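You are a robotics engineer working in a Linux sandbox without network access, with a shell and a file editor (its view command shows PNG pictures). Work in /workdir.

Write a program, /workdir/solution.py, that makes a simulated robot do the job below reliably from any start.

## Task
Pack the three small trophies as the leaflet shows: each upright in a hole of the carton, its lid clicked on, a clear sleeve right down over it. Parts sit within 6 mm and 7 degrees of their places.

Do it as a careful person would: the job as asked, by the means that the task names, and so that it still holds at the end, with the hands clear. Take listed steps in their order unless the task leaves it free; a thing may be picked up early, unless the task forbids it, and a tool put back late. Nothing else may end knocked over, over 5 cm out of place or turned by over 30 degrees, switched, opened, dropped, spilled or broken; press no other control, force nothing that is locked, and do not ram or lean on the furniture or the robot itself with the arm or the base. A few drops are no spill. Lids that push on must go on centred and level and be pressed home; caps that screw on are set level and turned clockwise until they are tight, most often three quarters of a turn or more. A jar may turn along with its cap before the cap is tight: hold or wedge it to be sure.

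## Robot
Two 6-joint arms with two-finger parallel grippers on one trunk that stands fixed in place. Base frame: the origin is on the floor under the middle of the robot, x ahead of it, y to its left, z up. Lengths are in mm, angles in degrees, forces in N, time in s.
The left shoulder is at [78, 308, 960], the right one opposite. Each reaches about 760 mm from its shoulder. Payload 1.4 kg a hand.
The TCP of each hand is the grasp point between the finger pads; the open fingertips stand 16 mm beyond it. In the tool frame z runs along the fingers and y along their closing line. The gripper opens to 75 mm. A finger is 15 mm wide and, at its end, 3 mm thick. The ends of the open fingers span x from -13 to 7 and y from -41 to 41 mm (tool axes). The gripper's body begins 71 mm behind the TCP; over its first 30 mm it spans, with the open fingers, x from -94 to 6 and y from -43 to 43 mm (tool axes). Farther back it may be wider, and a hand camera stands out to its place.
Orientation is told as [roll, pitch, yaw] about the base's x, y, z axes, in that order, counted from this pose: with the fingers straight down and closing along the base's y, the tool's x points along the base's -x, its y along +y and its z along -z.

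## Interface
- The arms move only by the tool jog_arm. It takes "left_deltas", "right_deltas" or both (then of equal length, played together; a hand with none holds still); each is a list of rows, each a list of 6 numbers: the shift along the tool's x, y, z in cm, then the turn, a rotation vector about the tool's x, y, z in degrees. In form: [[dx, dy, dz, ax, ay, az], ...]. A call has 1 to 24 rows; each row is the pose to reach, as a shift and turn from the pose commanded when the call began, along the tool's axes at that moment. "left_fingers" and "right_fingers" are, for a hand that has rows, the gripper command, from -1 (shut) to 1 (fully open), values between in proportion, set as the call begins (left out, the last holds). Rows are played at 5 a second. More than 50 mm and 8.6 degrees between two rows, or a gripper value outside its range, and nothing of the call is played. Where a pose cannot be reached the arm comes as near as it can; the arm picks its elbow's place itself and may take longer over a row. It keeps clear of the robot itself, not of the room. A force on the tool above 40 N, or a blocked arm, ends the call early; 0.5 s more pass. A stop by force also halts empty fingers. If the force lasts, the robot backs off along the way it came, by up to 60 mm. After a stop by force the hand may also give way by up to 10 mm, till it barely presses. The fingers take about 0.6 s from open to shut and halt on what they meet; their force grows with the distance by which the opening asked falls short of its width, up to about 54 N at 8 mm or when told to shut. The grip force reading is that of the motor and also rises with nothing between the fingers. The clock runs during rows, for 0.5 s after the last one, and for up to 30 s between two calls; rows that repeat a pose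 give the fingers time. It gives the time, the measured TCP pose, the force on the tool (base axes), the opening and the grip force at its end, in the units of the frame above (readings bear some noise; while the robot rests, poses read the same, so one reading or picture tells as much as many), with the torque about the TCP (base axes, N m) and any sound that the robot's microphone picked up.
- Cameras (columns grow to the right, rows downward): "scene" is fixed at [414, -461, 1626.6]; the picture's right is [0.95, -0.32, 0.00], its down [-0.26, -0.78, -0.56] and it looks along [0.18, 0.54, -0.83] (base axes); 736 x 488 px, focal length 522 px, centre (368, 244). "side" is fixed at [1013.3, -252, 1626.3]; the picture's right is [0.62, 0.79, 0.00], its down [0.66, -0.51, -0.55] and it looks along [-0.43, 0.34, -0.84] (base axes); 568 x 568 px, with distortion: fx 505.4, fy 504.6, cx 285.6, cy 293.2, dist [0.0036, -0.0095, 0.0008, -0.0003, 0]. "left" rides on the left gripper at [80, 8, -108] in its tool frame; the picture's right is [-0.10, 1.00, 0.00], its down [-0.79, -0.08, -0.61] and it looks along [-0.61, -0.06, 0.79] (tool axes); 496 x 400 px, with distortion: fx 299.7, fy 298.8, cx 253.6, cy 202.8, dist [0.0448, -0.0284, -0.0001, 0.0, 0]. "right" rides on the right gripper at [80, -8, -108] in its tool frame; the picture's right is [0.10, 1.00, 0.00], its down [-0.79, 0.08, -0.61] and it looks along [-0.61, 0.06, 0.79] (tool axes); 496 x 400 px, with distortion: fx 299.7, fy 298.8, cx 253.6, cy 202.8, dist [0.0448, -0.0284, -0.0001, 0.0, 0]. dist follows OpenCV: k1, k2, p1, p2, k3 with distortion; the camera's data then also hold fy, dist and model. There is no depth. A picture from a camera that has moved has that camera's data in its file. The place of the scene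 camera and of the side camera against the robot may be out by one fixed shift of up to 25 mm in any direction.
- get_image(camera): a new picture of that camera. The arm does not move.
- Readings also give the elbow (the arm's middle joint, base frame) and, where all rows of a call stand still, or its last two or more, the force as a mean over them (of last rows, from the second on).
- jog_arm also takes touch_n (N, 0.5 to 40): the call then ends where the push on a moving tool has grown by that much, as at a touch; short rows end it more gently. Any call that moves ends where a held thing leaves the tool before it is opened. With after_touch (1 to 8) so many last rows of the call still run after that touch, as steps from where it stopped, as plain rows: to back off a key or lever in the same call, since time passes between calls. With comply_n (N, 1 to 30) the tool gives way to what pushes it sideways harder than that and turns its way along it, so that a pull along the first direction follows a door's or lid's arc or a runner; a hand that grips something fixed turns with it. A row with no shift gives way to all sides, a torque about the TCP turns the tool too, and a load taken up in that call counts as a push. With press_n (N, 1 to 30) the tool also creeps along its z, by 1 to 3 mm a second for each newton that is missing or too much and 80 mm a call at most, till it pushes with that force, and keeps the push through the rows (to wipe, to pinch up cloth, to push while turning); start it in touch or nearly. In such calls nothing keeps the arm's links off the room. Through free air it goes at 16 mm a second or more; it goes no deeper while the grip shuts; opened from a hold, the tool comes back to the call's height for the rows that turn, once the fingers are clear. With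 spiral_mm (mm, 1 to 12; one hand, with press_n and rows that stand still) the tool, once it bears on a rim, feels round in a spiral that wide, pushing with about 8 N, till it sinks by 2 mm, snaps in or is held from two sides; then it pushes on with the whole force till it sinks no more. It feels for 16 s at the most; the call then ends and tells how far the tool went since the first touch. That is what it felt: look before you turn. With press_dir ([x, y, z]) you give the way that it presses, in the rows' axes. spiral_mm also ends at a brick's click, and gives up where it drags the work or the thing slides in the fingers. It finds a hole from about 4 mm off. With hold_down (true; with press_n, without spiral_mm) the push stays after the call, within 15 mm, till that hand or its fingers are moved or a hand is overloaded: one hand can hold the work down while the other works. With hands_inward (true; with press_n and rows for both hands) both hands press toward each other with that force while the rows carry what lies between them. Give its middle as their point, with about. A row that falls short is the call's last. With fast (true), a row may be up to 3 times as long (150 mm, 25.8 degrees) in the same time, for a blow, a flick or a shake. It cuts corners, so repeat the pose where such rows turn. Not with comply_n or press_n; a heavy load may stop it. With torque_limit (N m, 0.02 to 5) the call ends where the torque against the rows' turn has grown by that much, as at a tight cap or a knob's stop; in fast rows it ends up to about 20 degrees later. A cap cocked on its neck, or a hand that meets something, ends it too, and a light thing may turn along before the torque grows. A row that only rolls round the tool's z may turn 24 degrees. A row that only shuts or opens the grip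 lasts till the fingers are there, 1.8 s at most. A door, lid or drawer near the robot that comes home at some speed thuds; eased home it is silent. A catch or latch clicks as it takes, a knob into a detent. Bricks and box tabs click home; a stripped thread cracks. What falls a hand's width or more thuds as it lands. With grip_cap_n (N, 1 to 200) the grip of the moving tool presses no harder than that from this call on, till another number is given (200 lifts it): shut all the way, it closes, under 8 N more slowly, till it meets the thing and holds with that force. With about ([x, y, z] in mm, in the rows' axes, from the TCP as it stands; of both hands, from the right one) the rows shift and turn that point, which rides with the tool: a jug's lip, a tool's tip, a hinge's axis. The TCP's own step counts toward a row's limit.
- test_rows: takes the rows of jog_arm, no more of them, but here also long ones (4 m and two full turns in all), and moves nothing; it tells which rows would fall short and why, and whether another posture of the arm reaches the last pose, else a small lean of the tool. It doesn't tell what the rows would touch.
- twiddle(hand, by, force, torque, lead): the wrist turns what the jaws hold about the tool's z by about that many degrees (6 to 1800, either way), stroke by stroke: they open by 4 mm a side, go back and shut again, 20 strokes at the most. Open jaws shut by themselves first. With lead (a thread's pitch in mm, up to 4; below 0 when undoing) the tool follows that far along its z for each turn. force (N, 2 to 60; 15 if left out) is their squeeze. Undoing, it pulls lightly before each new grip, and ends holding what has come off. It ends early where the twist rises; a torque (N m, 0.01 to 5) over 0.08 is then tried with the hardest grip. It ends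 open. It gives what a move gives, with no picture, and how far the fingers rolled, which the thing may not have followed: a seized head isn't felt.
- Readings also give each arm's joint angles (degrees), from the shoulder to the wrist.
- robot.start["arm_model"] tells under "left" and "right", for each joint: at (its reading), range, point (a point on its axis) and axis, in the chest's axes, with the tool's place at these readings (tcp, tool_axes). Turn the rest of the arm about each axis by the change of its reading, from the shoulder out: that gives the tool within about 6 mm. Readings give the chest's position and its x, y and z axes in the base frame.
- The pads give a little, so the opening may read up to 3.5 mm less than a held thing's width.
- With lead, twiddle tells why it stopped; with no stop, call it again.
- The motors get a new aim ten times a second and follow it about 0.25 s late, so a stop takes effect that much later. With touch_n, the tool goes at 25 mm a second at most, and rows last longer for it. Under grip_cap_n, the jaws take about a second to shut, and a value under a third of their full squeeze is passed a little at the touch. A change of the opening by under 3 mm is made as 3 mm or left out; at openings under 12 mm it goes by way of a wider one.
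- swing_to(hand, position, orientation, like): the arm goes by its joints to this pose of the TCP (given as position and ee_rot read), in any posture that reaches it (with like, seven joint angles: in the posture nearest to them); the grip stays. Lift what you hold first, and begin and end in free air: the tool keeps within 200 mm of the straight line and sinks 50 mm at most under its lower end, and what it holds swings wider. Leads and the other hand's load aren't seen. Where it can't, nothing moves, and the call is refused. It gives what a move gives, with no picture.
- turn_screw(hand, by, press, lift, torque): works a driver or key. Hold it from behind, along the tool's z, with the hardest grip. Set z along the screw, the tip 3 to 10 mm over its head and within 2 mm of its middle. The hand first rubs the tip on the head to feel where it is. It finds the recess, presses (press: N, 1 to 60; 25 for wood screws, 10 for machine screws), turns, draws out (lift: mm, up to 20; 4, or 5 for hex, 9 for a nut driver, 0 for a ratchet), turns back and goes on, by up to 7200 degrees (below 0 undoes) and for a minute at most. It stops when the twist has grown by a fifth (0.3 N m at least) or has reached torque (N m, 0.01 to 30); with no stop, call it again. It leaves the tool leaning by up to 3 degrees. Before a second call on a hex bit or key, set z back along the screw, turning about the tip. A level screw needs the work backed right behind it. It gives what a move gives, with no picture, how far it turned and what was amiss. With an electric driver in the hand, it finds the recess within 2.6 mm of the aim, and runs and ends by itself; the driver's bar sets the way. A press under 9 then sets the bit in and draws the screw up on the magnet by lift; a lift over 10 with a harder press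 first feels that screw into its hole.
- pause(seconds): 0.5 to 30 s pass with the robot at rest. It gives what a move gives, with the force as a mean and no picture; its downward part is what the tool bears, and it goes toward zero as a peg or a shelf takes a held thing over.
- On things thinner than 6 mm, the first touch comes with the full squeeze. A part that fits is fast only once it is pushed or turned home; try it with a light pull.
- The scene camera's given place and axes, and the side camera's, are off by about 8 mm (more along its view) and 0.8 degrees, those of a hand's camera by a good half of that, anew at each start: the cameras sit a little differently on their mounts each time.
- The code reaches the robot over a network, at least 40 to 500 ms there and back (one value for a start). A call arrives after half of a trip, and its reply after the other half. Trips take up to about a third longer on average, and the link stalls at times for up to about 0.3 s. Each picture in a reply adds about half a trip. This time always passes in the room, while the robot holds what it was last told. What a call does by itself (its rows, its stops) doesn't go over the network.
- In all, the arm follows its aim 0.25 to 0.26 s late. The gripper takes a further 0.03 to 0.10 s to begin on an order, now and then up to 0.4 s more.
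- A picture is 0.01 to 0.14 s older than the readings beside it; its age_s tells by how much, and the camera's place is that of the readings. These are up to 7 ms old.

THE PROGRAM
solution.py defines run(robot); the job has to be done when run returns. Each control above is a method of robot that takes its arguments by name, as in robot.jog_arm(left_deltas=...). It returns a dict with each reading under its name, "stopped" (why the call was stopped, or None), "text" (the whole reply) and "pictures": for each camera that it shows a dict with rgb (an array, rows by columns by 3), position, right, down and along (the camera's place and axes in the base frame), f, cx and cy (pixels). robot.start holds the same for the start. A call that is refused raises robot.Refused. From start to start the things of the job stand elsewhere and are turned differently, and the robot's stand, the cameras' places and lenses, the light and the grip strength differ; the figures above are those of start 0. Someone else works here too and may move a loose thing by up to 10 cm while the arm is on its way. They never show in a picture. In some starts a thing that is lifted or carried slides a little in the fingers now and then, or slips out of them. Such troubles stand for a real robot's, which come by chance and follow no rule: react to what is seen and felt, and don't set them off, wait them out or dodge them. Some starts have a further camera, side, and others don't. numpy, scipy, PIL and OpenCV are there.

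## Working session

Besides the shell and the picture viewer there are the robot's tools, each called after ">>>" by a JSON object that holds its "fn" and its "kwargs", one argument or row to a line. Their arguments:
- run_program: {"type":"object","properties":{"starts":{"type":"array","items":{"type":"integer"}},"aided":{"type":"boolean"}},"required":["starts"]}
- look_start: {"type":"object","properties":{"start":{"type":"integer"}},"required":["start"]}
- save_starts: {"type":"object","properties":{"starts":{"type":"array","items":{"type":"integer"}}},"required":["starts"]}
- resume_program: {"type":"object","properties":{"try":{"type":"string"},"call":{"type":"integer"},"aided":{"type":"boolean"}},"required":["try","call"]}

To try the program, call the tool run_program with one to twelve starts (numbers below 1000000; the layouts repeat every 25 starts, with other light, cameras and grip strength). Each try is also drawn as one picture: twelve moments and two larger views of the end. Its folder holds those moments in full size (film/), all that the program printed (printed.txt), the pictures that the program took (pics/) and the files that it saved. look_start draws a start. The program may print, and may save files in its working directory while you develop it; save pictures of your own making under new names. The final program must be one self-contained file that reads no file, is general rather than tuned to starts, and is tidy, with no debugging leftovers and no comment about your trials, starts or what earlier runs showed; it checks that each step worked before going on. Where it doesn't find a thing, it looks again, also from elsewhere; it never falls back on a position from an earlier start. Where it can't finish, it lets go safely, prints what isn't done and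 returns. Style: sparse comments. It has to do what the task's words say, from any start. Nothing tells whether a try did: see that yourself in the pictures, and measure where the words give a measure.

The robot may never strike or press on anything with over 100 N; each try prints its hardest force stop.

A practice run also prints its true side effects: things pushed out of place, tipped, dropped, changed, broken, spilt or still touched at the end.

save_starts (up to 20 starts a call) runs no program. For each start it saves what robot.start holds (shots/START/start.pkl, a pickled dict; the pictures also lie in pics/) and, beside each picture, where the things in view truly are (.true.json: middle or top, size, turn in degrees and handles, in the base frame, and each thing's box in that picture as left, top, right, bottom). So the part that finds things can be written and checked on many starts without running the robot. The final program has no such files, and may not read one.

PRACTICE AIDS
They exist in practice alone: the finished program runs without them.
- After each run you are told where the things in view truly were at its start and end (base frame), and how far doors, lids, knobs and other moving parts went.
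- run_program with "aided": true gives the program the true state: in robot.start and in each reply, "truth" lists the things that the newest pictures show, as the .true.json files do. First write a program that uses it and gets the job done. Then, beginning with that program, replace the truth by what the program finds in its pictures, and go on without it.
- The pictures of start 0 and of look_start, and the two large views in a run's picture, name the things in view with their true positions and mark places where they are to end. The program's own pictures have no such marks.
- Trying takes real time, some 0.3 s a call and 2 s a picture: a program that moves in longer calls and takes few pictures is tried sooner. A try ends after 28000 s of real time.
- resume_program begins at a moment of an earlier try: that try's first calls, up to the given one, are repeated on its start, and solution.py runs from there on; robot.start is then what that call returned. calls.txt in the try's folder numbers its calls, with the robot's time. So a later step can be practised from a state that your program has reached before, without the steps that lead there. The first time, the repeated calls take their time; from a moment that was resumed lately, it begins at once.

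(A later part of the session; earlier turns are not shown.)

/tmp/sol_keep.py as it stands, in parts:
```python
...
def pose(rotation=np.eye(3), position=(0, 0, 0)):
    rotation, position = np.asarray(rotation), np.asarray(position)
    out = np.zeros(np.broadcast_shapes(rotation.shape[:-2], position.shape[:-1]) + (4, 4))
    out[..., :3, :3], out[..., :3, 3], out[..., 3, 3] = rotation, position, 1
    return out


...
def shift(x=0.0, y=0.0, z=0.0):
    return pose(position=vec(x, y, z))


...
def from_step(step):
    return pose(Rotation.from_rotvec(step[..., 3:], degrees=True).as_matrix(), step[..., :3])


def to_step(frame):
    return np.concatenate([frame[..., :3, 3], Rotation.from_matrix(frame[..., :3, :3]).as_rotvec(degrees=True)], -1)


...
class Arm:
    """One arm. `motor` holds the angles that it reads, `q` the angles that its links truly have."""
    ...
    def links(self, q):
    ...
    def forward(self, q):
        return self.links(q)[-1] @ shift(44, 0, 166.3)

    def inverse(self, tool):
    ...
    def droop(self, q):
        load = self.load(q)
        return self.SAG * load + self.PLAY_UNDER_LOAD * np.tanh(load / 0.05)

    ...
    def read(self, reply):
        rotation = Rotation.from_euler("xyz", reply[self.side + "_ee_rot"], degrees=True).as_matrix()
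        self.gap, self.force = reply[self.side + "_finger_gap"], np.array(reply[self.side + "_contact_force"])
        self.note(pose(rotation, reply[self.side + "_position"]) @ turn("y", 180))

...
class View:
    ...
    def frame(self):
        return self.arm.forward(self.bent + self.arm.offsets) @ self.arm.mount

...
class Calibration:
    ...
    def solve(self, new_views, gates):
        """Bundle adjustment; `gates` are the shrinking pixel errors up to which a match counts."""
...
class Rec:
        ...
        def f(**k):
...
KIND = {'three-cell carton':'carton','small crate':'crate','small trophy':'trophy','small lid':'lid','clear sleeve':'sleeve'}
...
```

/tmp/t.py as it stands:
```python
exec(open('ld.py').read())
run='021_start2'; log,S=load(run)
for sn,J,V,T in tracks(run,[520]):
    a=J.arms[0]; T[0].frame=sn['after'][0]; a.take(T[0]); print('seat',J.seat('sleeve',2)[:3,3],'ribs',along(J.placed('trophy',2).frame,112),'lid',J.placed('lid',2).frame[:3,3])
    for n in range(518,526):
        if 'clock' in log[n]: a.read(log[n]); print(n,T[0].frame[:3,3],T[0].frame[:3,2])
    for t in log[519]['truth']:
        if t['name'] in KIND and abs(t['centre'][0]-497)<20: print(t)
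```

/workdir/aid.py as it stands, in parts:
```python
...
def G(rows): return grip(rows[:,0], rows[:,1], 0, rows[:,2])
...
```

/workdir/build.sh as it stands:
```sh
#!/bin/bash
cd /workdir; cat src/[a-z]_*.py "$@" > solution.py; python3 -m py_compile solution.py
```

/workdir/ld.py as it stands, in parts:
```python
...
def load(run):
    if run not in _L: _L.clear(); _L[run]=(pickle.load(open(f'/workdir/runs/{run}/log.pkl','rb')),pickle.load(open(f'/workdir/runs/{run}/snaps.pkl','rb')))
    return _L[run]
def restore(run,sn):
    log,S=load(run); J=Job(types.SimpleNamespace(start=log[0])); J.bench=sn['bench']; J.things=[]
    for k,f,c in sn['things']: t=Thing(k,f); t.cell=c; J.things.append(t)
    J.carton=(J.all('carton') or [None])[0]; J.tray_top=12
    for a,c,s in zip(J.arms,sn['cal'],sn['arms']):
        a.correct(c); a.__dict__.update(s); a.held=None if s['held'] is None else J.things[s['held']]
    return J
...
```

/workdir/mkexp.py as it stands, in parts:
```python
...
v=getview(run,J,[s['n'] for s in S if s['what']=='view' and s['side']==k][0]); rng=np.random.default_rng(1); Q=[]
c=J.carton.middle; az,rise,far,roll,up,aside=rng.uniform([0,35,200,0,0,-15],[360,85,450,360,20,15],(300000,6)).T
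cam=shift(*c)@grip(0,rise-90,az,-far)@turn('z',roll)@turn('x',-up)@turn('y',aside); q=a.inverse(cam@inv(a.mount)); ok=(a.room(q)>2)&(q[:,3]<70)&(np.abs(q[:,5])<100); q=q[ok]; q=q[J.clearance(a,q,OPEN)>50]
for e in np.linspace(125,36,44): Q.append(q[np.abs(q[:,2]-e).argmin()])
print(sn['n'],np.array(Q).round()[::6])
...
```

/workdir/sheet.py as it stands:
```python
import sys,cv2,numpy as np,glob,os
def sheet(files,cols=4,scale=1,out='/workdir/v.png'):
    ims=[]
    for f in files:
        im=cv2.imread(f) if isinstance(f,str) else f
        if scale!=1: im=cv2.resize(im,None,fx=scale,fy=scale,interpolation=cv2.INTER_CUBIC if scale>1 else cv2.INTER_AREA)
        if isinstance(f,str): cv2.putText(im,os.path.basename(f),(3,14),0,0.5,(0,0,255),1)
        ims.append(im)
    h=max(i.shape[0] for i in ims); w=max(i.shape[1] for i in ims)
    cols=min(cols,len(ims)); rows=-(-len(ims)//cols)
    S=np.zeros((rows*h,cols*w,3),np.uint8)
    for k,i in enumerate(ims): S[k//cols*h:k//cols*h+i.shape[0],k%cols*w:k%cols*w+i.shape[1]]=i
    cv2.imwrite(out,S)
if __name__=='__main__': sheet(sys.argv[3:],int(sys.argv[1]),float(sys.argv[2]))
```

```bash
cd /workdir && export OMP_NUM_THREADS=1; cat > x5.py <<'EOF'
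exec(open('ld.py').read())
run='027_start111'; log,S=load(run); sn=[s for s in S if s['what']=='advance'][0]; J=restore(run,sn); a=J.arms[0]
print('base shift',(a.base-a.nominal_base)[:3,3],(J.arms[1].base-J.arms[1].nominal_base)[:3,3], 'start q',log[0]['left_joint angles'])
b=copy.copy(a); b.base=pose(a.base[:3,:3],a.nominal_base[:3,3]+[4,-1,2])
D=[d for d in pickle.load(open('/tmp/free_032_start111.pkl','rb')) if d[0]=='left' and d[3]>49]
for s,bent,T,k in sorted(D,key=lambda d:-d[1][2])[8:]:
    T0=a.forward(bent+a.offsets); print(bent.round().astype(int),'p',(T-T0)[:3,3].round(),'model',(b.inverse(T0)-bent).round(1),'true',(b.inverse(T)-bent).round(1))
EOF
python3 x5.py | sed 's/  */ /g;s/\[ /[/g'
```

```text
base shift [28.11 3.61 -10.34] [10.14 2.23 -5.99] start q [-11.7, 6.9, 0.0, 101.5, 72.2, 90.2, -11.9]
[23 3 105 36 82 -53] p [0. -1. -0.] model [-2.5 3.6 -1.7 3.3 -2.1 -0.5] true [-2.5 3.8 -1.9 3.3 -2.2 -0.5]
[11 34 104 40 38 62] p [-0. 0. 1.] model [-1.5 4.9 -6.4 8. -0.9 -0.7] true [-1.6 4.7 -6.2 8. -0.9 -0.8]
[30 24 102 46 125 54] p [0. 0. -0.] model [-2.6 3.3 -2.8 2.8 -1.1 -1.4] true [-2.6 3.5 -3. 3. -1. -1.3]
[37 27 102 20 83 81] p [1. 1. -0.] model [-2.7 3.4 -3.3 5. -2.1 -0.7] true [-2.7 3.5 -3.5 5.3 -1.9 -0.8]
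[0 -14 100 58 90 0] p [-0. -0. 0.] model [-1.2 3.1 0.4 1.4 -1.5 0.7] true [-1.2 3.1 0.3 1.5 -1.5 0.8]
[20 32 100 27 52 57] p [-0. 1. 0.] model [-1.9 4.5 -5.6 7.2 -1.4 -0.5] true [-2. 4.4 -5.4 7.1 -1.5 -0.7]
[21 34 98 20 55 74] p [0. 1. -0.] model [-1.9 4.4 -5.7 7.2 -1.6 -0.4] true [-1.9 4.4 -5.5 6.9 -1.5 -0.4]
[12 36 96 50 43 43] p [0. 0. 0.] model [-1.5 4.9 -6.6 7.9 -0.8 -0.4] true [-1.5 4.9 -6.6 7.9 -0.8 -0.5]
[-12 -15 95 60 90 0] p [-0. 0. 0.] model [-0.1 2.7 0.9 1.2 -0.9 1.6] true [-0.2 2.7 0.9 1.2 -1. 1.5]
[41 26 93 12 52 65] p [-0. -0. -0.] model [-2.7 3.1 -3.1 6.3 -2.7 -0.9] true [-2.6 3.1 -3. 6.1 -2.5 -0.9]
[37 4 93 54 73 36] p [1. -1. 1.] model [-3.4 2.5 -0.5 3.8 -2.3 -1.5] true [-3.3 2.5 -0.8 3.8 -2.2 -1.3]
[20 15 91 51 69 -100] p [-0. -0. 0.] model [-2.1 3.9 -3. 4.7 -1.5 -0.4] true [-2.1 3.9 -3.2 4.9 -1.8 -0.4]
[31 21 89 41 73 81] p [0. 0. 0.] model [-2.5 3.5 -3.1 5.1 -1.9 -0.7] true [-2.5 3.5 -3.3 5.3 -1.8 -0.8]
[50 25 89 46 106 65] p [0. 1. -1.] model [-3.2 1.9 -0.8 3. -1.8 -1.5] true [-3.2 2. -0.8 3. -1.7 -1.6]
[13 44 88 55 41 80] p [-2. -1. 1.] model [-1.5 5.2 -7.8 8.9 -0.7 -0.5] true [-1.3 5. -7.5 9. -0.7 -0.4]
[6 43 85 57 24 77] p [-2. -2. 1.] model [-1.1 5.7 -8.6 9.8 -0.8 -0.8] true [-0.8 5.2 -7.9 9.5 -0.8 -0.5]
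[-25 18 85 72 75 40] p [-2. 1. -2.] model [0.7 4.2 -3.8 4.1 -1. 2.5] true [0.4 3.5 -2.4 3.2 -1.2 2.2]
[45 14 84 46 80 20] p [0. 1. 0.] model [-3.2 2. -0.6 3.9 -2.5 -1.1] true [-3.3 1.9 -0.5 4. -2.6 -1.2]
[7 28 78 64 102 2] p [-1. -4. 6.] model [-1.2 4.6 -5.3 5.3 -1.1 0.5] true [-0.5 5.6 -8.2 8.3 -0.4 1.4]
[26 25 77 65 74 -21] p [-0. 1. -2.] model [-2.2 3.8 -3.8 5.4 -1.3 -0.6] true [-2.3 3.7 -3.3 5.1 -1.4 -0.6]
[10 43 75 61 40 54] p [-5. -3. 1.] model [-1.3 5.8 -8.6 9. -0.9 -0.2] true [-0.8 4.5 -6.6 8. -0.9 0.1]
[30 31 73 48 74 -86] p [-1. 0. -1.] model [-2.2 3.8 -4.3 5.9 -1.8 -0.4] true [-2.3 3.7 -3.8 5.5 -2.1 -0. ]
[31 47 71 41 71 56] p [-3. 0. 0.] model [-2.1 4.6 -6.8 7.7 -1.5 -0.4] true [-2. 3.7 -5.3 7. -1.6 -0.5]
[25 39 71 51 58 23] p [-5. -2. 1.] model [-1.9 4.8 -6.6 7.7 -1.4 -0.5] true [-1.4 3.6 -5.1 7.1 -0.9 -0.1]
[24 38 69 56 48 97] p [-5. -2. -0.] model [-1.9 5. -6.9 8.3 -1.3 -0.7] true [-1.4 4.3 -5.8 7.9 -1.2 -0.5]
[28 43 66 63 74 2] p [-5. -1. 1.] model [-2.1 4.8 -6.9 7.5 -1. -0.4] true [-1.7 3.3 -4.5 6.4 -1.1 -0.2]
[21 55 61 50 45 51] p [-12. -5. 3.] model [-1.6 6.9 -11.8 11.2 -1.2 -0.5] true [-0.5 4.3 -7.6 9.7 -1.1 -0.5]
[32 52 57 54 72 80] p [-12. -3. 2.] model [-2. 5.6 -9.1 8.9 -1.3 -0.4] true [-1.2 2.7 -3.9 6.6 -1.5 -0.1]
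[31 54 55 62 70 -27] p [-12. -2. 2.] model [-2. 6.1 -10.1 9.6 -1.1 -0.4] true [-1.2 2.3 -3.4 6.3 -1.3 0.3]
[36 45 52 62 77 57] p [-11. -3. 0.] model [-2.3 4.8 -7. 7.6 -1.6 -0.5] true [-1.2 2.7 -3.6 6.5 -1.2 -0.4]
[43 54 51 61 92 86] p [-10. -2. 1.] model [-2.4 4.7 -7.4 7.5 -1.3 -0.6] true [-1.4 2.5 -3.6 6. -1. -0. ]
[23 61 49 60 38 80] p [-20. -8. 2.] model [-1.7 10.6 -19.5 15.7 -1.1 -0.9] true [-0. 3.2 -5.5 8.4 -1. 0.3]
[41 52 44 65 83 -80] p [-13. -6. -0.] model [-2.4 5.4 -8.7 8.4 -1.5 -0.6] true [-1. 2.8 -3.8 6.4 -1.6 0.1]
[40 58 44 63 80 97] p [-17. -6. -2.] model [-2.3 6.7 -11.6 10.1 -1.4 -0.5] true [-0.6 2. -2.4 5.6 -0.8 0.3]
[27 63 43 62 65 71] p [-22. -8. 1.] model [-1.8 15.2 -28.9 19.4 -1.2 -0.2] true [-0. 1.6 -2.1 5.8 -1.2 0.5]
[38 62 39 62 82 -28] p [-21. -7. 2.] model [-2.2 13.1 -24.9 16.8 -1.4 -0.4] true [-0.3 0.5 -0.3 4.7 -1.5 0.5]
[38 62 38 62 83 -28] p [-21. -7. 2.] model [-2.2 12.8 -24. 16.4 -1.4 -0.4] true [-0.3 0.6 -0.3 4.7 -1.5 0.6]
```

```bash
cd /workdir && export OMP_NUM_THREADS=1; sed -i 's/np.linspace(125,36,44)/np.r_[np.linspace(150,90,16),np.linspace(88,31,44)]/; s/c=J.carton.middle;/c=(J.carton.middle+rng.uniform([0,-100,0],[250,250,0],(300000,3))).T;/' mkexp.py; python3 mkexp.py 027_start116 0; ./build.sh dev.py t.py
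```

```text
51 [[-36. -21. 150.  37.  31.  69.]
 [ -7.  -9. 126.  22.  93. -89.]
 [ 16.  -7. 102.  65.  89.  63.]
 [-17.  24.  85.  66.  64.  32.]
 [-17.  46.  77.  63.  63.  88.]
 [ 19.  41.  69.  59.  97. -26.]
 [ 19.  50.  61.  63.  64. -97.]
 [ 25.  43.  54.  68.  80.  36.]
 [ 32.  58.  46.  53. 106. -46.]
 [ 30.  63.  38.  69. 123. -99.]]
```

>>> {"fn": "resume_program", "kwargs": {
  "try": "027_start116",
  "call": 52
}}

```text
start 116: the program ran to its end; ended at 351 s after 127 calls; force stops 0; side effects: none; picture: runs/033_start116/film.png
truly, at the start (base frame, mm): three-cell carton middle [412.0, 43.0, 753.0], turned -96.0 degrees; small trophy middle [449.0, 425.0, 763.0], turned 176.0 degrees; clear sleeve middle [433.0, -250.0, 818.0], turned -84.0 degrees; small trophy middle [458.0, 345.0, 763.0], turned 13.0 degrees; clear sleeve middle [535.0, -238.0, 818.0], turned -84.0 degrees; small trophy middle [462.0, 263.0, 763.0], turned -167.0 degrees; clear sleeve middle [636.0, -227.0, 818.0], turned -84.0 degrees; small lid middle [435.0, -157.0, 757.0], turned -84.0 degrees; small lid middle [524.0, -147.0, 757.0], turned -84.0 degrees; small lid middle [614.0, -137.0, 757.0], turned -84.0 degrees; champion plate middle [341.0, 581.0, 769.0], turned -85.0 degrees; small crate middle [457.0, 344.0, 764.0], turned -85.0 degrees; slotted block middle [341.0, 581.0, 749.0], turned -85.0 degrees; two-handled cup middle [441.0, 580.0, 770.0], turned -85.0 degrees; sleeve tray middle [530.0, -198.0, 740.0], turned -84.0 degrees; folded yellow t-shirt middle [549.0, -435.0, 786.0], turned -85.0 degrees
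truly, at the end (base frame, mm): three-cell carton middle [412.0, 43.0, 753.0], turned -96.0 degrees; small trophy middle [449.0, 425.0, 763.0], turned 176.0 degrees; clear sleeve middle [433.0, -250.0, 818.0], turned -84.0 degrees; small trophy middle [458.0, 345.0, 763.0], turned 13.0 degrees; clear sleeve middle [535.0, -238.0, 818.0], turned -84.0 degrees; small trophy middle [462.0, 263.0, 763.0], turned -167.0 degrees; clear sleeve middle [636.0, -227.0, 818.0], turned -84.0 degrees; small lid middle [435.0, -157.0, 757.0], turned -84.0 degrees; small lid middle [524.0, -147.0, 757.0], turned -84.0 degrees; small lid middle [614.0, -137.0, 757.0], turned -84.0 degrees; sleeve tray middle [530.0, -198.0, 740.0], turned -84.0 degrees; yellow t-shirt middle [816.0, -34.0, 766.0], its own corners (two of the hem, then the upper outer ends) [[738.0, -45.0, 736.0], [809.0, -31.0, 736.0], [874.0, -127.0, 735.0], [755.0, 38.0, 735.0]], the middle of its top edge [902.0, -49.0, 739.0], 20% lying open; small crate middle [457.0, 344.0, 764.0], turned -85.0 degrees; folded yellow t-shirt middle [549.0, -435.0, 786.0], turned -85.0 degrees; folded yellow t-shirt middle [556.0, -428.0, 765.0], turned -84.0 degrees; folded yellow t-shirt middle [549.0, -437.0, 744.0], turned -86.0 degrees
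```

```bash
cd /workdir && export OMP_NUM_THREADS=1; python3 mkexp.py 027_start108 1 | head -1; ./build.sh dev.py t.py
```

```text
52 [[  8. -15. 151. -19.  68.  86.]
```

>>> {"fn": "resume_program", "kwargs": {
  "try": "027_start108",
  "call": 52
}}

```text
start 108: the program ran to its end; ended at 348 s after 134 calls; force stops 0; side effects: none; picture: runs/034_start108/film.png
truly, at the start (base frame, mm): three-cell carton middle [550.0, -56.0, 763.0], turned -90.0 degrees; small trophy middle [594.0, 325.0, 773.0], turned 165.0 degrees; clear sleeve middle [538.0, -333.0, 828.0], turned -90.0 degrees; small trophy middle [587.0, 245.0, 773.0], turned 2.0 degrees; clear sleeve middle [640.0, -333.0, 828.0], turned -90.0 degrees; small trophy middle [575.0, 164.0, 773.0], turned -178.0 degrees; clear sleeve middle [742.0, -333.0, 828.0], turned -90.0 degrees; small lid middle [550.0, -241.0, 767.0], turned -90.0 degrees; small lid middle [640.0, -241.0, 767.0], turned -90.0 degrees; small lid middle [730.0, -241.0, 767.0], turned -90.0 degrees; sleeve tray middle [640.0, -293.0, 750.0], turned -90.0 degrees; small crate middle [586.0, 245.0, 774.0], turned -96.0 degrees
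truly, at the end (base frame, mm): three-cell carton middle [550.0, -56.0, 763.0], turned -90.0 degrees; small trophy middle [594.0, 325.0, 773.0], turned 165.0 degrees; clear sleeve middle [538.0, -333.0, 828.0], turned -90.0 degrees; small trophy middle [587.0, 245.0, 773.0], turned 2.0 degrees; clear sleeve middle [640.0, -333.0, 828.0], turned -90.0 degrees; small trophy middle [575.0, 164.0, 773.0], turned -178.0 degrees; clear sleeve middle [742.0, -333.0, 828.0], turned -90.0 degrees; small lid middle [550.0, -241.0, 767.0], turned -90.0 degrees; small lid middle [640.0, -241.0, 767.0], turned -90.0 degrees; small lid middle [730.0, -241.0, 767.0], turned -90.0 degrees; sleeve tray middle [640.0, -293.0, 750.0], turned -90.0 degrees; yellow t-shirt middle [903.0, -171.0, 775.0], its own corners (two of the hem, then the upper outer ends) [[824.0, -176.0, 745.0], [896.0, -167.0, 745.0], [952.0, -270.0, 745.0], [848.0, -94.0, 745.0]], the middle of its top edge [987.0, -193.0, 749.0], 20% lying open; champion plate middle [483.0, 483.0, 779.0], turned -90.0 degrees; small crate middle [586.0, 245.0, 774.0], turned -96.0 degrees; slotted block middle [483.0, 483.0, 758.0], turned -90.0 degrees; packing leaflet middle [1000.0, 151.0, 876.0], turned -90.0 degrees
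```

```bash
cd /workdir && export OMP_NUM_THREADS=1; python3 mkexp.py 027_start115 0 | head -1; ./build.sh dev.py t.py
```

```text
50 [[-19.  12. 150. -15.  23.  58.]
```

>>> {"fn": "resume_program", "kwargs": {
  "try": "027_start115",
  "call": 52
}}

```text
start 115: the program ran to its end; ended at 322 s after 126 calls; force stops 0; side effects: none; picture: runs/035_start115/film.png
truly, at the start (base frame, mm): three-cell carton middle [416.0, 23.0, 752.0], turned -89.0 degrees; small trophy middle [425.0, 398.0, 762.0], turned 171.0 degrees; clear sleeve middle [381.0, -256.0, 817.0], turned -94.0 degrees; small trophy middle [427.0, 317.0, 762.0], turned 8.0 degrees; clear sleeve middle [483.0, -263.0, 817.0], turned -94.0 degrees; small trophy middle [423.0, 236.0, 762.0], turned -172.0 degrees; clear sleeve middle [584.0, -270.0, 817.0], turned -94.0 degrees; small lid middle [399.0, -165.0, 756.0], turned -94.0 degrees; small lid middle [489.0, -171.0, 756.0], turned -94.0 degrees; small lid middle [579.0, -177.0, 756.0], turned -94.0 degrees; small crate middle [426.0, 317.0, 763.0], turned -91.0 degrees; champion plate middle [339.0, 561.0, 768.0], turned -89.0 degrees; slotted block middle [339.0, 561.0, 748.0], turned -89.0 degrees; two-handled cup middle [439.0, 554.0, 769.0], turned -89.0 degrees; sleeve tray middle [485.0, -223.0, 739.0], turned -94.0 degrees; knobbed lid middle [361.0, 682.0, 752.0], turned -89.0 degrees
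truly, at the end (base frame, mm): three-cell carton middle [416.0, 23.0, 752.0], turned -89.0 degrees; small trophy middle [425.0, 398.0, 762.0], turned 171.0 degrees; clear sleeve middle [381.0, -256.0, 817.0], turned -94.0 degrees; small trophy middle [427.0, 317.0, 762.0], turned 8.0 degrees; clear sleeve middle [483.0, -263.0, 817.0], turned -94.0 degrees; small trophy middle [423.0, 236.0, 762.0], turned -172.0 degrees; clear sleeve middle [584.0, -270.0, 817.0], turned -94.0 degrees; small lid middle [399.0, -165.0, 756.0], turned -94.0 degrees; small lid middle [489.0, -171.0, 756.0], turned -94.0 degrees; small lid middle [579.0, -177.0, 756.0], turned -94.0 degrees; folded yellow t-shirt middle [478.0, -467.0, 785.0], turned -89.0 degrees; yellow t-shirt middle [772.0, -85.0, 765.0], its own corners (two of the hem, then the upper outer ends) [[693.0, -91.0, 735.0], [765.0, -81.0, 735.0], [823.0, -182.0, 734.0], [715.0, -9.0, 734.0]], the middle of its top edge [856.0, -105.0, 738.0], 20% lying open; folded yellow t-shirt middle [486.0, -461.0, 764.0], turned -87.0 degrees; sleeve tray middle [485.0, -223.0, 739.0], turned -94.0 degrees; folded yellow t-shirt middle [478.0, -469.0, 743.0], turned -90.0 degrees; packing leaflet middle [768.0, 270.0, 866.0], turned -89.0 degrees
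```

```bash
cd /workdir && export OMP_NUM_THREADS=1; python3 free.py 027_start116 033_start116 0 >/dev/null & python3 free.py 027_start108 034_start108 1 >/dev/null; wait; python3 free.py 027_start115 035_start115 0 > /dev/null; cat > x5.py <<'EOF'
exec(open('ld.py').read())
for ex,K in (('032_start111',0),('033_start116',0),('034_start108',1),('035_start115',0)):
    run='027'+ex[3:]; log,S=load(run); sn=[s for s in S if s['what']=='advance'][0]; J=restore(run,sn); a=J.arms[K]
    print(ex,'base shift',(a.base-a.nominal_base)[:3,3],a.offsets, 'start q',log[0][a.side+'_joint angles'])
    D=[d for d in pickle.load(open(f'/tmp/free_{ex}.pkl','rb')) if d[0]==a.side and d[3]>40]
    R=np.array([np.r_[bent[:3],(T-a.forward(bent+a.offsets))[:3,3],to_step(T@inv(a.forward(bent+a.offsets)))[3:]] for s,bent,T,k in D])
    for lo,hi in ((120,170),(90,120),(80,90),(72,80),(64,72),(56,64),(48,56),(40,48),(20,40)):
        r=R[(R[:,2]>=lo)&(R[:,2]<hi)]
        if len(r): print('  ',len(r),np.median(r,0).round(1),r[:,3:6].std(0).round(1))
EOF
python3 x5.py | sed 's/  */ /g;s/\[ /[/g'
```

```text
032_start111 base shift [28.11 3.61 -10.34] [-0.2 -1.17 0.62 5.38 -0.97 1.52] start q [-11.7, 6.9, 0.0, 101.5, 72.2, 90.2, -11.9]
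 3 [40.2 12.8 122.8 0.7 -0.2 0.2 -0.1 0. 0. ] [0.3 0.6 0.2]
 17 [30.1 14.8 101.8 0.1 0.2 0. -0. -0. 0. ] [0.4 0.5 0.6]
 9 [31. 31.5 84.8 -1.5 0.4 0.2 0.1 0. -0. ] [1.3 1.3 0.8]
 5 [24.9 28.5 75.6 -0.7 0.1 -1.1 -0. 0.1 0.2] [10.8 3. 13. ]
 4 [26.6 40.8 69.9 -4.9 -1.3 0.7 0.1 -0.1 -0.2] [0.9 1.1 0.7]
 2 [26.2 53.5 59.1 -12.2 -4. 2.5 -0. 0.1 -0.9] [0. 1.3 0.9]
 4 [33.5 54.1 51.4 -11.5 -2.8 1.4 0.2 0.1 -0.6] [3.8 2.4 0.7]
 3 [40.3 57.6 43.5 -16.9 -6.3 -0.5 0. 0. -0.7] [3.7 0.8 1.1]
 2 [38.2 62.3 38.2 -21.3 -6.9 1.8 -0.2 0.2 -1. ] [0. 0. 0.2]
033_start116 base shift [-17.96 -2.35 2.32] [-0.27 -0.1 0.08 -4.44 -0.13 -1.37] start q [-20.5, 6.1, 0.0, 103.3, 70.3, 90.7, -20.3]
 9 [15.1 -7.4 133.4 -0. -0.2 -0.6 0. 0.1 -0. ] [0.2 0.6 0.6]
 12 [-1.4 21.4 98.5 -0.3 -0. 0.2 -0. 0. -0. ] [0.3 0.6 0.6]
 6 [-8. 24.2 85. -0.7 -0.3 -0.3 0.1 -0.1 0.1] [1.3 1.1 1.7]
 6 [22.4 34.6 75.6 -1.7 0. -1.7 0.1 -0.6 0. ] [1.8 1.2 2.2]
 6 [16.9 45.6 67.5 -0.6 0.2 0.8 0.1 -0.1 -0. ] [0.5 0.8 0.7]
 4 [0.9 47.5 59.1 -0.8 0.7 1.1 -0. 0. -0.1] [0.3 0.5 0.5]
 2 [17.7 48.9 52.5 -1.4 -0.3 -1.9 0.2 -0.6 0. ] [0.4 0.2 1.3]
 7 [25. 54.1 46.4 0.4 -0.3 -2.4 0. -0.2 -0.2] [1.4 1.1 2.2]
 7 [28.5 64.3 35.3 3.1 -1.5 -2.1 -0. 0. -0.2] [1.4 1.2 1.7]
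034_start108 base shift [-13.29 -2.16 -3.4 ] [-0.17 -0.49 -0.79 -3.36 -1.88 -3.37] start q [6.1, 0.3, 0.0, 101.0, 79.6, 89.8, 6.1]
 9 [8. 7.8 135.4 -0.6 -0.2 0. -0. -0.1 0. ] [0.5 0.6 0.4]
 11 [8.5 18. 99.8 -0.1 -0. 0.2 -0. -0.1 0. ] [0.5 0.4 0.3]
 8 [14.8 28.4 85.2 0.3 -0.3 -0. 0. -0.1 0. ] [0.6 0.2 0.5]
 11 [24.6 36.9 74.6 -0.6 -0.1 -0.1 0. -0.1 -0.1] [0.7 0.8 0.9]
 6 [21.7 38.6 68.5 -0.4 0.1 -0.4 -0. -0.2 -0. ] [0.4 0.3 0.8]
 6 [15.9 44.4 61. -0.5 -0.6 0.2 -0. -0.2 -0. ] [1. 1. 1.8]
 5 [10. 51.9 52.1 1.3 -2.5 -1.1 0. -0.1 -0.2] [1.5 1.6 0.7]
 7 [22.6 54.3 43.2 5.9 -4.3 -1.1 0. -0. -0.5] [2.6 1.9 0.8]
 6 [21. 64. 35.6 10.2 -8.7 -2.3 0. 0. -0.9] [1.6 2.4 0.7]
035_start115 base shift [-1.93 -5.71 -1.31] [0.36 -0.18 0.26 -0.5 2.64 -0.98] start q [-17.4, 6.5, 0.0, 103.5, 70.0, 90.9, -17.3]
 8 [7.4 0.2 135.5 -0.4 0.1 -0. 0. 0. -0. ] [0.4 0.4 0.4]
 9 [-10.8 6.1 102. -0. 0.1 0.2 -0. -0. -0. ] [0.3 0.3 0.4]
 9 [-3.7 31.9 84.7 0.1 0.8 -0.4 -0.1 -0.1 -0. ] [1.7 3.7 2.7]
 7 [19.6 32.2 76.1 -0.9 0. -1.6 0.1 -0.5 0. ] [2.9 0.8 3.7]
 6 [18.1 40.6 67.9 -1.2 -0.2 -1.6 0.2 -0.4 -0. ] [0.9 0.9 1.1]
 6 [12.7 43.9 59.8 -1. -0. -1. 0.1 -0.4 -0. ] [0.9 0.4 1.3]
 5 [28.4 51.6 51.2 -0.1 0.2 -1. 0.1 -0.3 -0.2] [0.5 0.9 1. ]
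 6 [27.9 49.7 43.8 -1.1 0.4 -1.4 0.1 -0.5 -0.2] [1.9 1.3 3.4]
 8 [23.5 51.9 34. -1.4 0.3 -1.3 0.1 -0.5 -0.1] [0.5 0.6 0.5]
```

```bash
cd /workdir && export OMP_NUM_THREADS=1; cat > x5.py <<'EOF'
exec(open('ld.py').read())
OUT={}
for ex,K in (('032_start111',0),('033_start116',0),('034_start108',1),('035_start115',0)):
    run='027'+ex[3:]; log,S=load(run); sn=[s for s in S if s['what']=='advance'][0]; J=restore(run,sn); a=J.arms[K]
    T={tuple(u['centre']):u for r in log[:50] for u in r.get('truth') or [] if KIND.get(u['name']) in ('lid','carton','sleeve','crate')}
    P=[(t.frame[:3,3],np.r_[u['centre'][:2],u['foot_top_z'][0]]) for t in J.things for u in T.values() if KIND[u['name']]==t.kind and norm(t.frame[:2,3]-u['centre'][:2])<30]
    A,B=np.array(P).transpose(1,0,2); R=Rotation.align_vectors(B-B.mean(0),A-A.mean(0))[0]; G=shift(*B.mean(0))@pose(R.as_matrix())@shift(*-A.mean(0))
    print(ex,'gauge',(B-A).mean(0),R.as_rotvec(degrees=True),'true base shift',to_step(inv(a.nominal_base)@G@a.base),a.offsets)
    D=[d for d in pickle.load(open(f'/tmp/free_{ex}.pkl','rb')) if d[0]==a.side and d[3]>50]
    b=copy.copy(a); b.base=a.nominal_base
    R=np.array([np.r_[bent-a.droop(bent),b.inverse(G@T)-bent+a.droop(bent)] for s,bent,T,k in D]); OUT[ex]=(b.side,R,np.array([G@d[2] for d in D]),a.offsets,Arm(a.robot,a.side).motor)
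    for lo,hi in ((120,170),(90,120),(80,90),(72,80),(64,72),(56,64),(48,56),(40,48),(20,40)):
        r=R[(R[:,2]>=lo)&(R[:,2]<hi)]
        if len(r): print('  ',len(r),np.median(r,0)[:6].round(),np.median(r,0)[6:].round(1))
pickle.dump(OUT,open('/tmp/fade.pkl','wb'))
EOF
python3 x5.py | sed 's/  */ /g;s/\[ /[/g'
```

```text
032_start111 gauge [-4.79 1.75 -2.91] [0.19 0.65 0.07] true base shift [25.07 4.23 -7.17 0.46 -0.19 0.07] [-0.2 -1.17 0.62 5.38 -0.97 1.52]
 3 [40. 12. 123. 7. 87. 54.] [-3.3 3.9 -2.7 5.3 -2.6 -1.3]
 17 [30. 14. 102. 36. 81. 36.] [-2.6 4. -3.4 5.7 -1.4 -1. ]
 6 [22. 22. 86. 50. 74. 71.] [-1.9 4.2 -4.1 6.4 -0.9 -0.5]
 4 [18. 29. 76. 62. 74. -9.] [-1.5 5. -6.5 8.3 -0.4 0.1]
 3 [25. 38. 69. 55. 58. 23.] [-1.3 4.7 -6.5 8.9 -0.4 -0.1]
 2 [26. 53. 59. 52. 58. 65.] [-0.9 4.6 -7.2 9.9 -0.6 -0.4]
 4 [34. 53. 51. 61. 73. 68.] [-1.2 4.2 -5.8 8.4 -0.6 0.1]
 2 [34. 57. 43. 63. 74. -5.] [-0.5 4. -5.6 8.4 -0.8 0.3]
 1 [38. 61. 38. 62. 82. -28.] [-0.3 2.4 -2.9 7. -0.9 0.4]
033_start116 gauge [-1.63 -0.87 0.64] [-0.29 0.46 -0.21] true base shift [-16.32 -0.39 4.72 -0.13 -0.25 -0.2 ] [-0.27 -0.1 0.08 -4.44 -0.13 -1.37]
 9 [15. -8. 133. 17. 77. 65.] [0.9 -3.8 2.2 -1.3 0.3 -0.6]
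 11 [-3. 20. 99. 58. 83. -0.] [-0.2 -3.1 3.8 -3.9 -0.2 -1.5]
 6 [-8. 23. 85. 67. 70. 35.] [-0.3 -3.3 4.1 -4.2 0. -1.6]
 6 [22. 34. 75. 57. 110. -60.] [1. -3.8 6.7 -6.6 0.3 -0.3]
 5 [15. 44. 68. 63. 78. 9.] [0.6 -3.9 6.4 -5.8 0.1 -0.7]
 3 [4. 46. 60. 72. 87. -10.] [0.1 -4.4 7.2 -6.3 -0.4 -1.2]
 2 [18. 48. 52. 72. 83. 5.] [0.8 -5.4 9.9 -8.6 0.5 -0.6]
 7 [25. 53. 46. 63. 86. -64.] [0.8 -4.8 8.9 -8. 0. -0.9]
 7 [28. 63. 35. 71. 90. -3.] [0.6 -4. 8.2 -7.3 -0.1 -0.8]
034_start108 gauge [-2.46 -1.15 -1.29] [-0.14 0.31 -0.48] true base shift [-15.55 2. -1.35 -0.16 -0.29 -0.48] [-0.17 -0.49 -0.79 -3.36 -1.88 -3.37]
 9 [8. 7. 135. -3. 67. 85.] [0.4 -3.2 2.7 -3.9 -0.8 -2.9]
 11 [9. 17. 100. 32. 81. 64.] [0.2 -3.2 3.6 -4.3 -1.1 -2.9]
 8 [15. 28. 85. 38. 78. 22.] [0.3 -3.2 4.4 -5.1 -1.1 -2.9]
 10 [25. 38. 75. 43. 84. 7.] [0.5 -3. 5.1 -5.7 -1.2 -2.7]
 7 [21. 36. 69. 45. 96. -65.] [0.3 -3.7 6. -5.7 -1.1 -2.6]
 6 [16. 44. 61. 45. 81. 35.] [0.1 -4. 6.7 -6.3 -1.1 -2.8]
 5 [10. 51. 52. 41. 71. 66.] [-0.3 -4.3 8. -7.2 -1.3 -3.1]
 7 [23. 53. 43. 58. 70. 46.] [-0.2 -4.1 7.8 -7.1 -1.2 -2.7]
 5 [14. 60. 35. 57. 69. 68.] [-1.3 -3.9 8.2 -7.6 -1.4 -3.1]
035_start115 gauge [-3.02 -0.17 -0.74] [-0. 0.19 -0.54] true base shift [-0.28 -1.99 -0.68 0.06 -0.95 -0.54] [0.36 -0.18 0.26 -0.5 2.64 -0.98]
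 7 [2. -1. 137. 3. 74. 59.] [1.4 -0.7 0.6 -0.2 3.1 -0.6]
 9 [-11. 6. 102. 56. 88. -0.] [1.2 -0.6 0.5 -0.3 2.8 -0.8]
 8 [-4. 30. 85. 58. 62. 18.] [1. -0.3 0.8 -0.7 2.8 -1. ]
 7 [20. 31. 76. 58. 93. -50.] [1.5 -0.6 1.8 -1.5 3.7 -0.6]
 6 [18. 40. 68. 64. 76. -18.] [1.5 -0.8 1.8 -1.4 3.5 -0.6]
 5 [11. 42. 59. 66. 92. -25.] [1.3 -0.9 2.4 -1.7 3. -0.7]
 4 [28. 51. 53. 68. 80. 64.] [1.2 -0.3 1.2 -1.1 3.4 -1. ]
 6 [28. 49. 44. 69. 92. 32.] [1.3 -1.1 2.9 -1.9 3.5 -1. ]
 8 [24. 51. 34. 67. 69. 77.] [1.4 -1.5 3.4 -2.2 3.6 -1. ]
```

```bash
cd /workdir && export OMP_NUM_THREADS=1; cat > x6.py <<'EOF'
exec(open('ld.py').read())
from scipy.optimize import least_squares
OUT=pickle.load(open('/tmp/fade.pkl','rb')); st=types.SimpleNamespace(start=load('027_start111')[0][0]); A={s:Arm(st,s) for s in ('left','right')}
ways=lambda a:[(2,a.sign),(1,1),(1,1),(1,1),(0,-a.sign),(2,a.sign)]
def jac(a,q):
    L=a.links(q); p=a.forward(q)[:,:3,3]; return np.stack([np.c_[np.cross(f[:,:3,k]*s,p-f[:,:3,3])/1000,f[:,:3,k]*s] for f,(k,s) in zip(L,ways(a))],-1)
DATA=[(A[s],R[:,:6]+np.array([A[s].droop(q) for q in R[:,:6]]),T,o) for s,R,T,o,_ in OUT.values()]
def model(a,bent,x,sh,H):
    q=bent+x[:6]; T=a.forward(q)
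    goal=shift(*x[6:9])@T
    if H['rot']==1: goal=goal.copy(); goal[:,:3,:3]=from_step(x[6:12])[:3,:3]@T[:,:3,:3]
    if H['rot']==2: goal=a.base@from_step(x[6:12])@inv(a.base)@T
    d=q*0
    for _ in range(H['n']):
        C=a.forward(q+d); e=np.c_[(goal-C)[:,:3,3]/1000,np.radians(to_step(goal@inv(C))[:,3:])]; J=jac(a,q+d)
        d=d+np.degrees(J.transpose(0,2,1)@np.linalg.solve(J@J.transpose(0,2,1)+sh[0]**2*np.eye(6),e[...,None]))[...,0]
    if H['tot']: d=d+x[:6]; q=bent
    m=norm(d,ord=H['p'],axis=1); s=np.minimum(1,(abs(sh[1])/m)**sh[2])
    return from_step(x[12:18])@a.forward(q+d*s[:,None]),m,s
def fitH(H,show=False):
    def res(z):
        out=[]
        for (a,bent,T,o),x in zip(DATA,z[3:].reshape(4,18)):
            M=model(a,bent,x,z[:3],H)[0]; e=to_step(inv(T@shift(-60,0,100))@M@shift(-60,0,100))/[1,1,1,.3,.3,.3]; out+=[e.ravel(),x[12:]/[3,3,3,.4,.4,.4],x[9:12]/2,x[:6]/6]
        return np.concatenate(out)
    z=np.r_[.01,9,1,np.concatenate([np.r_[o,D,np.zeros(9)] for (a,b,T,o),D in zip(DATA,([25,4,-7],[-16,0,4],[-15,2,-1],[0,-2,0]))])]
    r=least_squares(res,z,loss='cauchy',x_scale='jac',max_nfev=25); print(H,round(r.cost,1),r.x[:3].round(4).tolist(),flush=True)
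    if show: print(r.x[3:].reshape(4,18).round(1))
    return r
if __name__=='__main__':
    from multiprocessing import Pool
    Pool(2).map(fitH,[dict(rot=r,n=n,p=p,tot=t) for r,n,p,t in ((0,1,2,0),(0,3,2,0),(1,3,2,0),(2,3,2,0),(2,1,2,0),(2,2,2,0),(2,3,np.inf,0),(2,3,2,1))],1)
EOF
time python3 x6.py
```

```text
{'rot': 0, 'n': 1, 'p': 2, 'tot': 0} 310.1 [0.0023, 10.2851, 1.9523]
{'rot': 0, 'n': 3, 'p': 2, 'tot': 0} 298.6 [0.0096, 11.8169, 1.9641]
{'rot': 1, 'n': 3, 'p': 2, 'tot': 0} 292.9 [-0.0014, 14.2723, 0.9433]
{'rot': 2, 'n': 1, 'p': 2, 'tot': 0} 235.9 [-0.001, 9.9567, 1.6699]
{'rot': 2, 'n': 3, 'p': 2, 'tot': 0} 209.5 [-0.0201, 8.5719, 1.417]
{'rot': 2, 'n': 2, 'p': 2, 'tot': 0} 209.0 [0.0148, 9.1548, 1.2846]
{'rot': 2, 'n': 3, 'p': inf, 'tot': 0} 210.4 [-0.0219, 6.8996, 1.2189]
{'rot': 2, 'n': 3, 'p': 2, 'tot': 1} 294.8 [0.058, 25.407, 0.3241]
real	0m59.466s
user	1m45.165s
sys	0m0.158s
```

```bash
cd /workdir && export OMP_NUM_THREADS=1; cat > x7.py <<'EOF'
exec(open('x6.py').read().split("if __name__")[0])
H=dict(rot=2,n=2,p=2,tot=0); r=fitH(H,True); z=r.x
for (a,bent,T,o),x in list(zip(DATA,z[3:].reshape(4,18)))[:3]:
    M,m,s=model(a,bent,x,z[:3],H); q=bent+x[:6]; dt=a.inverse(inv(from_step(x[12:18]))@T)-q
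    C=a.forward(q); goal=a.base@from_step(x[6:12])@inv(a.base)@C; e=np.c_[(goal-C)[:,:3,3]/1000,np.radians(to_step(goal@inv(C))[:,3:])]; J=jac(a,q); lin=np.degrees(np.linalg.solve(J,e[...,None]))[...,0]
    sv=np.linalg.svd(J)[1][:,-1]
    print()
    for i in np.argsort(np.abs(lin[:,2]))[-23::2]: print(bent[i,:4].round().astype(int),round(sv[i],3),'lin',lin[i,:4].round(1),'true',dt[i,:4].round(1),'res',(T[i]-M[i])[:3,3].round())
EOF
python3 x7.py | sed 's/  */ /g;s/\[ /[/g'
```

```text
{'rot': 2, 'n': 2, 'p': 2, 'tot': 0} 209.0 [0.0148, 9.1548, 1.2846]
[[0.9 -1. 0.4 5.5 -1. 1.4 21.2 0.5 -5.9 0. -0.4 1.4 0.8 9.6 -3.4 0.4 0.1 -0.1]
 [1. -0.1 0. -4.3 -0.1 -1.3 -14.6 -1.7 3.4 -0.1 -0.5 0.8 -2.9 1. 0.3 -0. 0.1 0.2]
 [-2.6 -0.4 -0.4 -3.8 -1.9 -3.4 -13.6 0.8 0.3 -0.1 -0.4 2.2 -1.5 -0.4 -1.2 -0.1 0.1 -0.3]
 [0.8 0.4 0.1 -0.6 2.7 -1. -1.3 -1.5 -1.9 -0. -1.5 -0.1 -0. -0. -0.1 0. -0. -0. ]]

[31 21 89 41] 0.123 lin [-3. 3.8 -4.4 0.8] true [-2.9 4. -5. 1.1] res [0. 0. 0.]
[30 31 73 48] 0.1 lin [-2.8 4.2 -5.7 1.6] true [-2.7 4.4 -5.8 1.4] res [-1. -0. -1.]
[21 34 98 20] 0.13 lin [-2.5 4.1 -6. 2.3] true [-2.4 4.1 -6.1 2.1] res [0. 0. -0.]
[11 34 104 40] 0.114 lin [-2.2 4.2 -6.2 2.6] true [-2. 4.1 -6.3 2.6] res [-1. 0. 1.]
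[25 39 71 51] 0.095 lin [-2.6 4.8 -7.3 2.9] true [-1.8 4. -6.5 2.6] res [-1. -1. 1.]
[24 38 69 56] 0.091 lin [-2.5 5. -7.5 3.2] true [-1.9 4.7 -7.2 3.2] res [0. -1. -1.]
[6 43 85 57] 0.081 lin [-1.8 4.7 -7.7 3.5] true [-1.4 4.4 -7.5 3.3] res [1. -1. 0.]
[36 45 52 62] 0.067 lin [-2.9 5.3 -8.4 3.2] true [-1.6 4. -6.7 2.8] res [-1. -0. -1.]
[32 52 57 54] 0.076 lin [-2.7 5.4 -9.2 3.9] true [-1.7 3.2 -5.6 2.3] res [-1. 1. 0.]
[41 52 44 65] 0.053 lin [-3. 5.9 -9.9 4. ] true [-1.5 4.7 -7.9 3.4] res [1. -1. -2.]
[23 61 49 60] 0.059 lin [-2.4 7.6 -14. 7.4] true [-0.6 3.1 -6. 3.1] res [-0. -1. -0.]
[27 63 43 62] 0.051 lin [-2.5 8.1 -15.1 7.2] true [-0.6 2. -3.6 1.3] res [-1. 0. -1.]

[20 42 69 64] 0.094 lin [0. -4.1 5.2 -1.6] true [-0.1 -4.2 5. -1.4] res [0. 0. 1.]
[21 44 62 73] 0.084 lin [0. -4.4 5.8 -2. ] true [-0. -4.3 5.5 -1.7] res [-0. 1. 1.]
[5 45 66 56] 0.088 lin [-0.5 -4.7 6.4 -2.5] true [-0.2 -5.3 7.3 -3.3] res [-1. -2. -0.]
[4 48 60 72] 0.08 lin [-0.5 -4.9 7. -2.5] true [-0.5 -4.9 6.6 -2.2] res [-0. -0. 1.]
[32 59 46 56] 0.057 lin [0.2 -5.1 7.7 -2.9] true [0.2 -4.9 7.3 -2.7] res [-1. 0. 0.]
[25 53 47 71] 0.058 lin [0.1 -5.3 8. -3. ] true [-0.1 -4.9 7.2 -2.8] res [1. 0. -0.]
[13 54 48 63] 0.059 lin [-0.3 -6. 9.3 -4. ] true [-0.5 -4.5 7.2 -3.5] res [1. 1. -2.]
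[16 51 41 68] 0.048 lin [-0.2 -6.6 10.2 -4.2] true [-0.2 -5.2 8.3 -3.8] res [-0. -0. -1.]
[16 51 39 69] 0.045 lin [-0.2 -6.8 10.7 -4.5] true [-0.1 -5.5 8.9 -4.2] res [-1. -0. -1.]
[32 58 35 74] 0.038 lin [0.2 -6.8 11. -4.8] true [0.3 -3.9 6. -2.4] res [1. -0. -0.]
[16 67 34 68] 0.035 lin [-0.2 -8.9 15.6 -7. ] true [-0.2 -1.4 1. 1.1] res [0. -1. 2.]
[22 73 30 71] 0.029 lin [-0.1 -10.9 20. -10.1] true [-0.3 -5.3 10.1 -5.7] res [-1. 2. -1.]

[13 38 64 48] 0.085 lin [2.6 -4.3 6.3 -2.4] true [2.6 -4. 6. -2.5] res [0. -0. -1.]
[18 42 63 67] 0.083 lin [2.8 -4.3 6.6 -2.8] true [2.8 -3.9 5.6 -2.1] res [-0. -1. 1.]
[25 47 58 38] 0.075 lin [2.9 -4.3 6.8 -2.7] true [3.2 -4. 6.2 -2.4] res [-1. 1. -0.]
[4 51 62 25] 0.082 lin [2.3 -4.6 7.4 -3.3] true [2.6 -4.8 7.4 -3.2] res [-2. 1. 1.]
[10 52 55 46] 0.07 lin [2.5 -5.1 8.3 -3.7] true [2.4 -4.3 6.7 -2.9] res [0. -0. 1.]
[7 50 52 48] 0.065 lin [2.4 -5.4 8.8 -3.9] true [2.2 -4.5 7.3 -3.4] res [-0. -0. -1.]
[33 57 41 59] 0.046 lin [3.1 -5.7 9.9 -4.1] true [2.7 -4.1 7. -2.6] res [-1. -0. -0.]
[32 54 42 58] 0.049 lin [3.1 -5.9 10.2 -5. ] true [2.4 -4.1 6.7 -3.1] res [-0. -1. 0.]
[10 62 46 34] 0.056 lin [2.5 -6.1 10.9 -5.3] true [1.9 -4.3 7.5 -3.8] res [-1. -0. 0.]
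[6 53 43 70] 0.05 lin [2.4 -6.7 11.4 -5.3] true [1.7 -4. 6.9 -3.2] res [-0. -0. -1.]
[1 56 36 58] 0.038 lin [2.2 -8.3 14.7 -6.9] true [1.3 -3.8 6.7 -3.2] res [0. 0. -1.]
[14 67 33 46] 0.034 lin [2.6 -9.4 17.5 -8.6] true [1.4 -3.6 6.6 -3.3] res [-0. 1. 0.]
```

```bash
cd /workdir && export OMP_NUM_THREADS=1; cat > x8.py <<'EOF'
exec(open('x6.py').read().split("if __name__")[0])
def model(a,bent,x,sh,H):
    q=bent+x[:6]; T=a.forward(q); goal=a.base@from_step(x[6:12])@inv(a.base)@T; d=q*0
    cap=lambda d:d*np.minimum(1,abs(sh[1])/np.abs(d).max(1))[:,None]
    if H['v']=='exact': d=a.inverse(goal)-q
    for _ in range(H['n']):
        C=a.forward(q+d); e=np.c_[(goal-C)[:,:3,3]/1000,np.radians(to_step(goal@inv(C))[:,3:])]; J=jac(a,q+d); w=np.array([1,1,1]+[H['w']]*3); J=J*w[:,None]; e=e*w
        d=d+np.degrees(J.transpose(0,2,1)@np.linalg.solve(J@J.transpose(0,2,1)+sh[0]**2*np.eye(6),e[...,None]))[...,0]
        if H['v']=='each': d=cap(d)
    return from_step(x[12:18])@a.forward(q+cap(d)),0,0
if __name__=='__main__':
    from multiprocessing import Pool
    Pool(2).map(fitH,[dict(v=v,n=n,w=w) for v,n,w in (('end',1,1),('end',2,1),('end',2,.2),('end',4,1),('end',4,.2),('each',3,1),('each',3,.2))],1)
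    fitH(dict(v='exact',n=0),True)
EOF
python3 x8.py | sed 's/  */ /g;s/\[ /[/g'
```

```text
{'v': 'end', 'n': 1, 'w': 1} 262.0 [0.0036, 7.819, 1.0]
{'v': 'end', 'n': 2, 'w': 1} 209.7 [-0.0189, 7.8101, 1.0007]
{'v': 'end', 'n': 2, 'w': 0.2} 279.5 [0.0036, 8.2732, 1.0]
{'v': 'end', 'n': 4, 'w': 1} 211.5 [-0.004, 7.1836, 1.0]
{'v': 'end', 'n': 4, 'w': 0.2} 211.7 [-0.0177, 7.4274, -22.6242]
{'v': 'each', 'n': 3, 'w': 1} 282.0 [-0.0022, 8.417, 1.0]
{'v': 'each', 'n': 3, 'w': 0.2} 308.7 [-0.0031, 8.3052, 1.0]
{'v': 'exact', 'n': 0} 211.5 [0.01, 7.557, 186.2354]
[[1. -0.9 0.4 5.6 -1. 1.4 23.1 0.5 -6.2 -0. -0.4 1.4 0.1 10.8 -3.6 0.4 0.1 0. ]
 [1.1 -0.1 0.1 -4.3 -0.1 -1.3 -16.3 -1.5 4.6 -0.1 -0.6 0.9 -1.8 0.7 -0.8 -0. 0.1 0.1]
 [-3.1 -0.4 -0.4 -3.8 -1.9 -3.4 -14.9 0.5 0.1 -0. -0.5 2.6 -1.9 -0.5 -1.1 -0.1 0.1 -0.2]
 [0.8 0.4 0.1 -0.6 2.7 -1. -1.2 -1.6 -1.9 0. -1.5 -0.1 -0. 0. -0. 0. -0. -0. ]]
```

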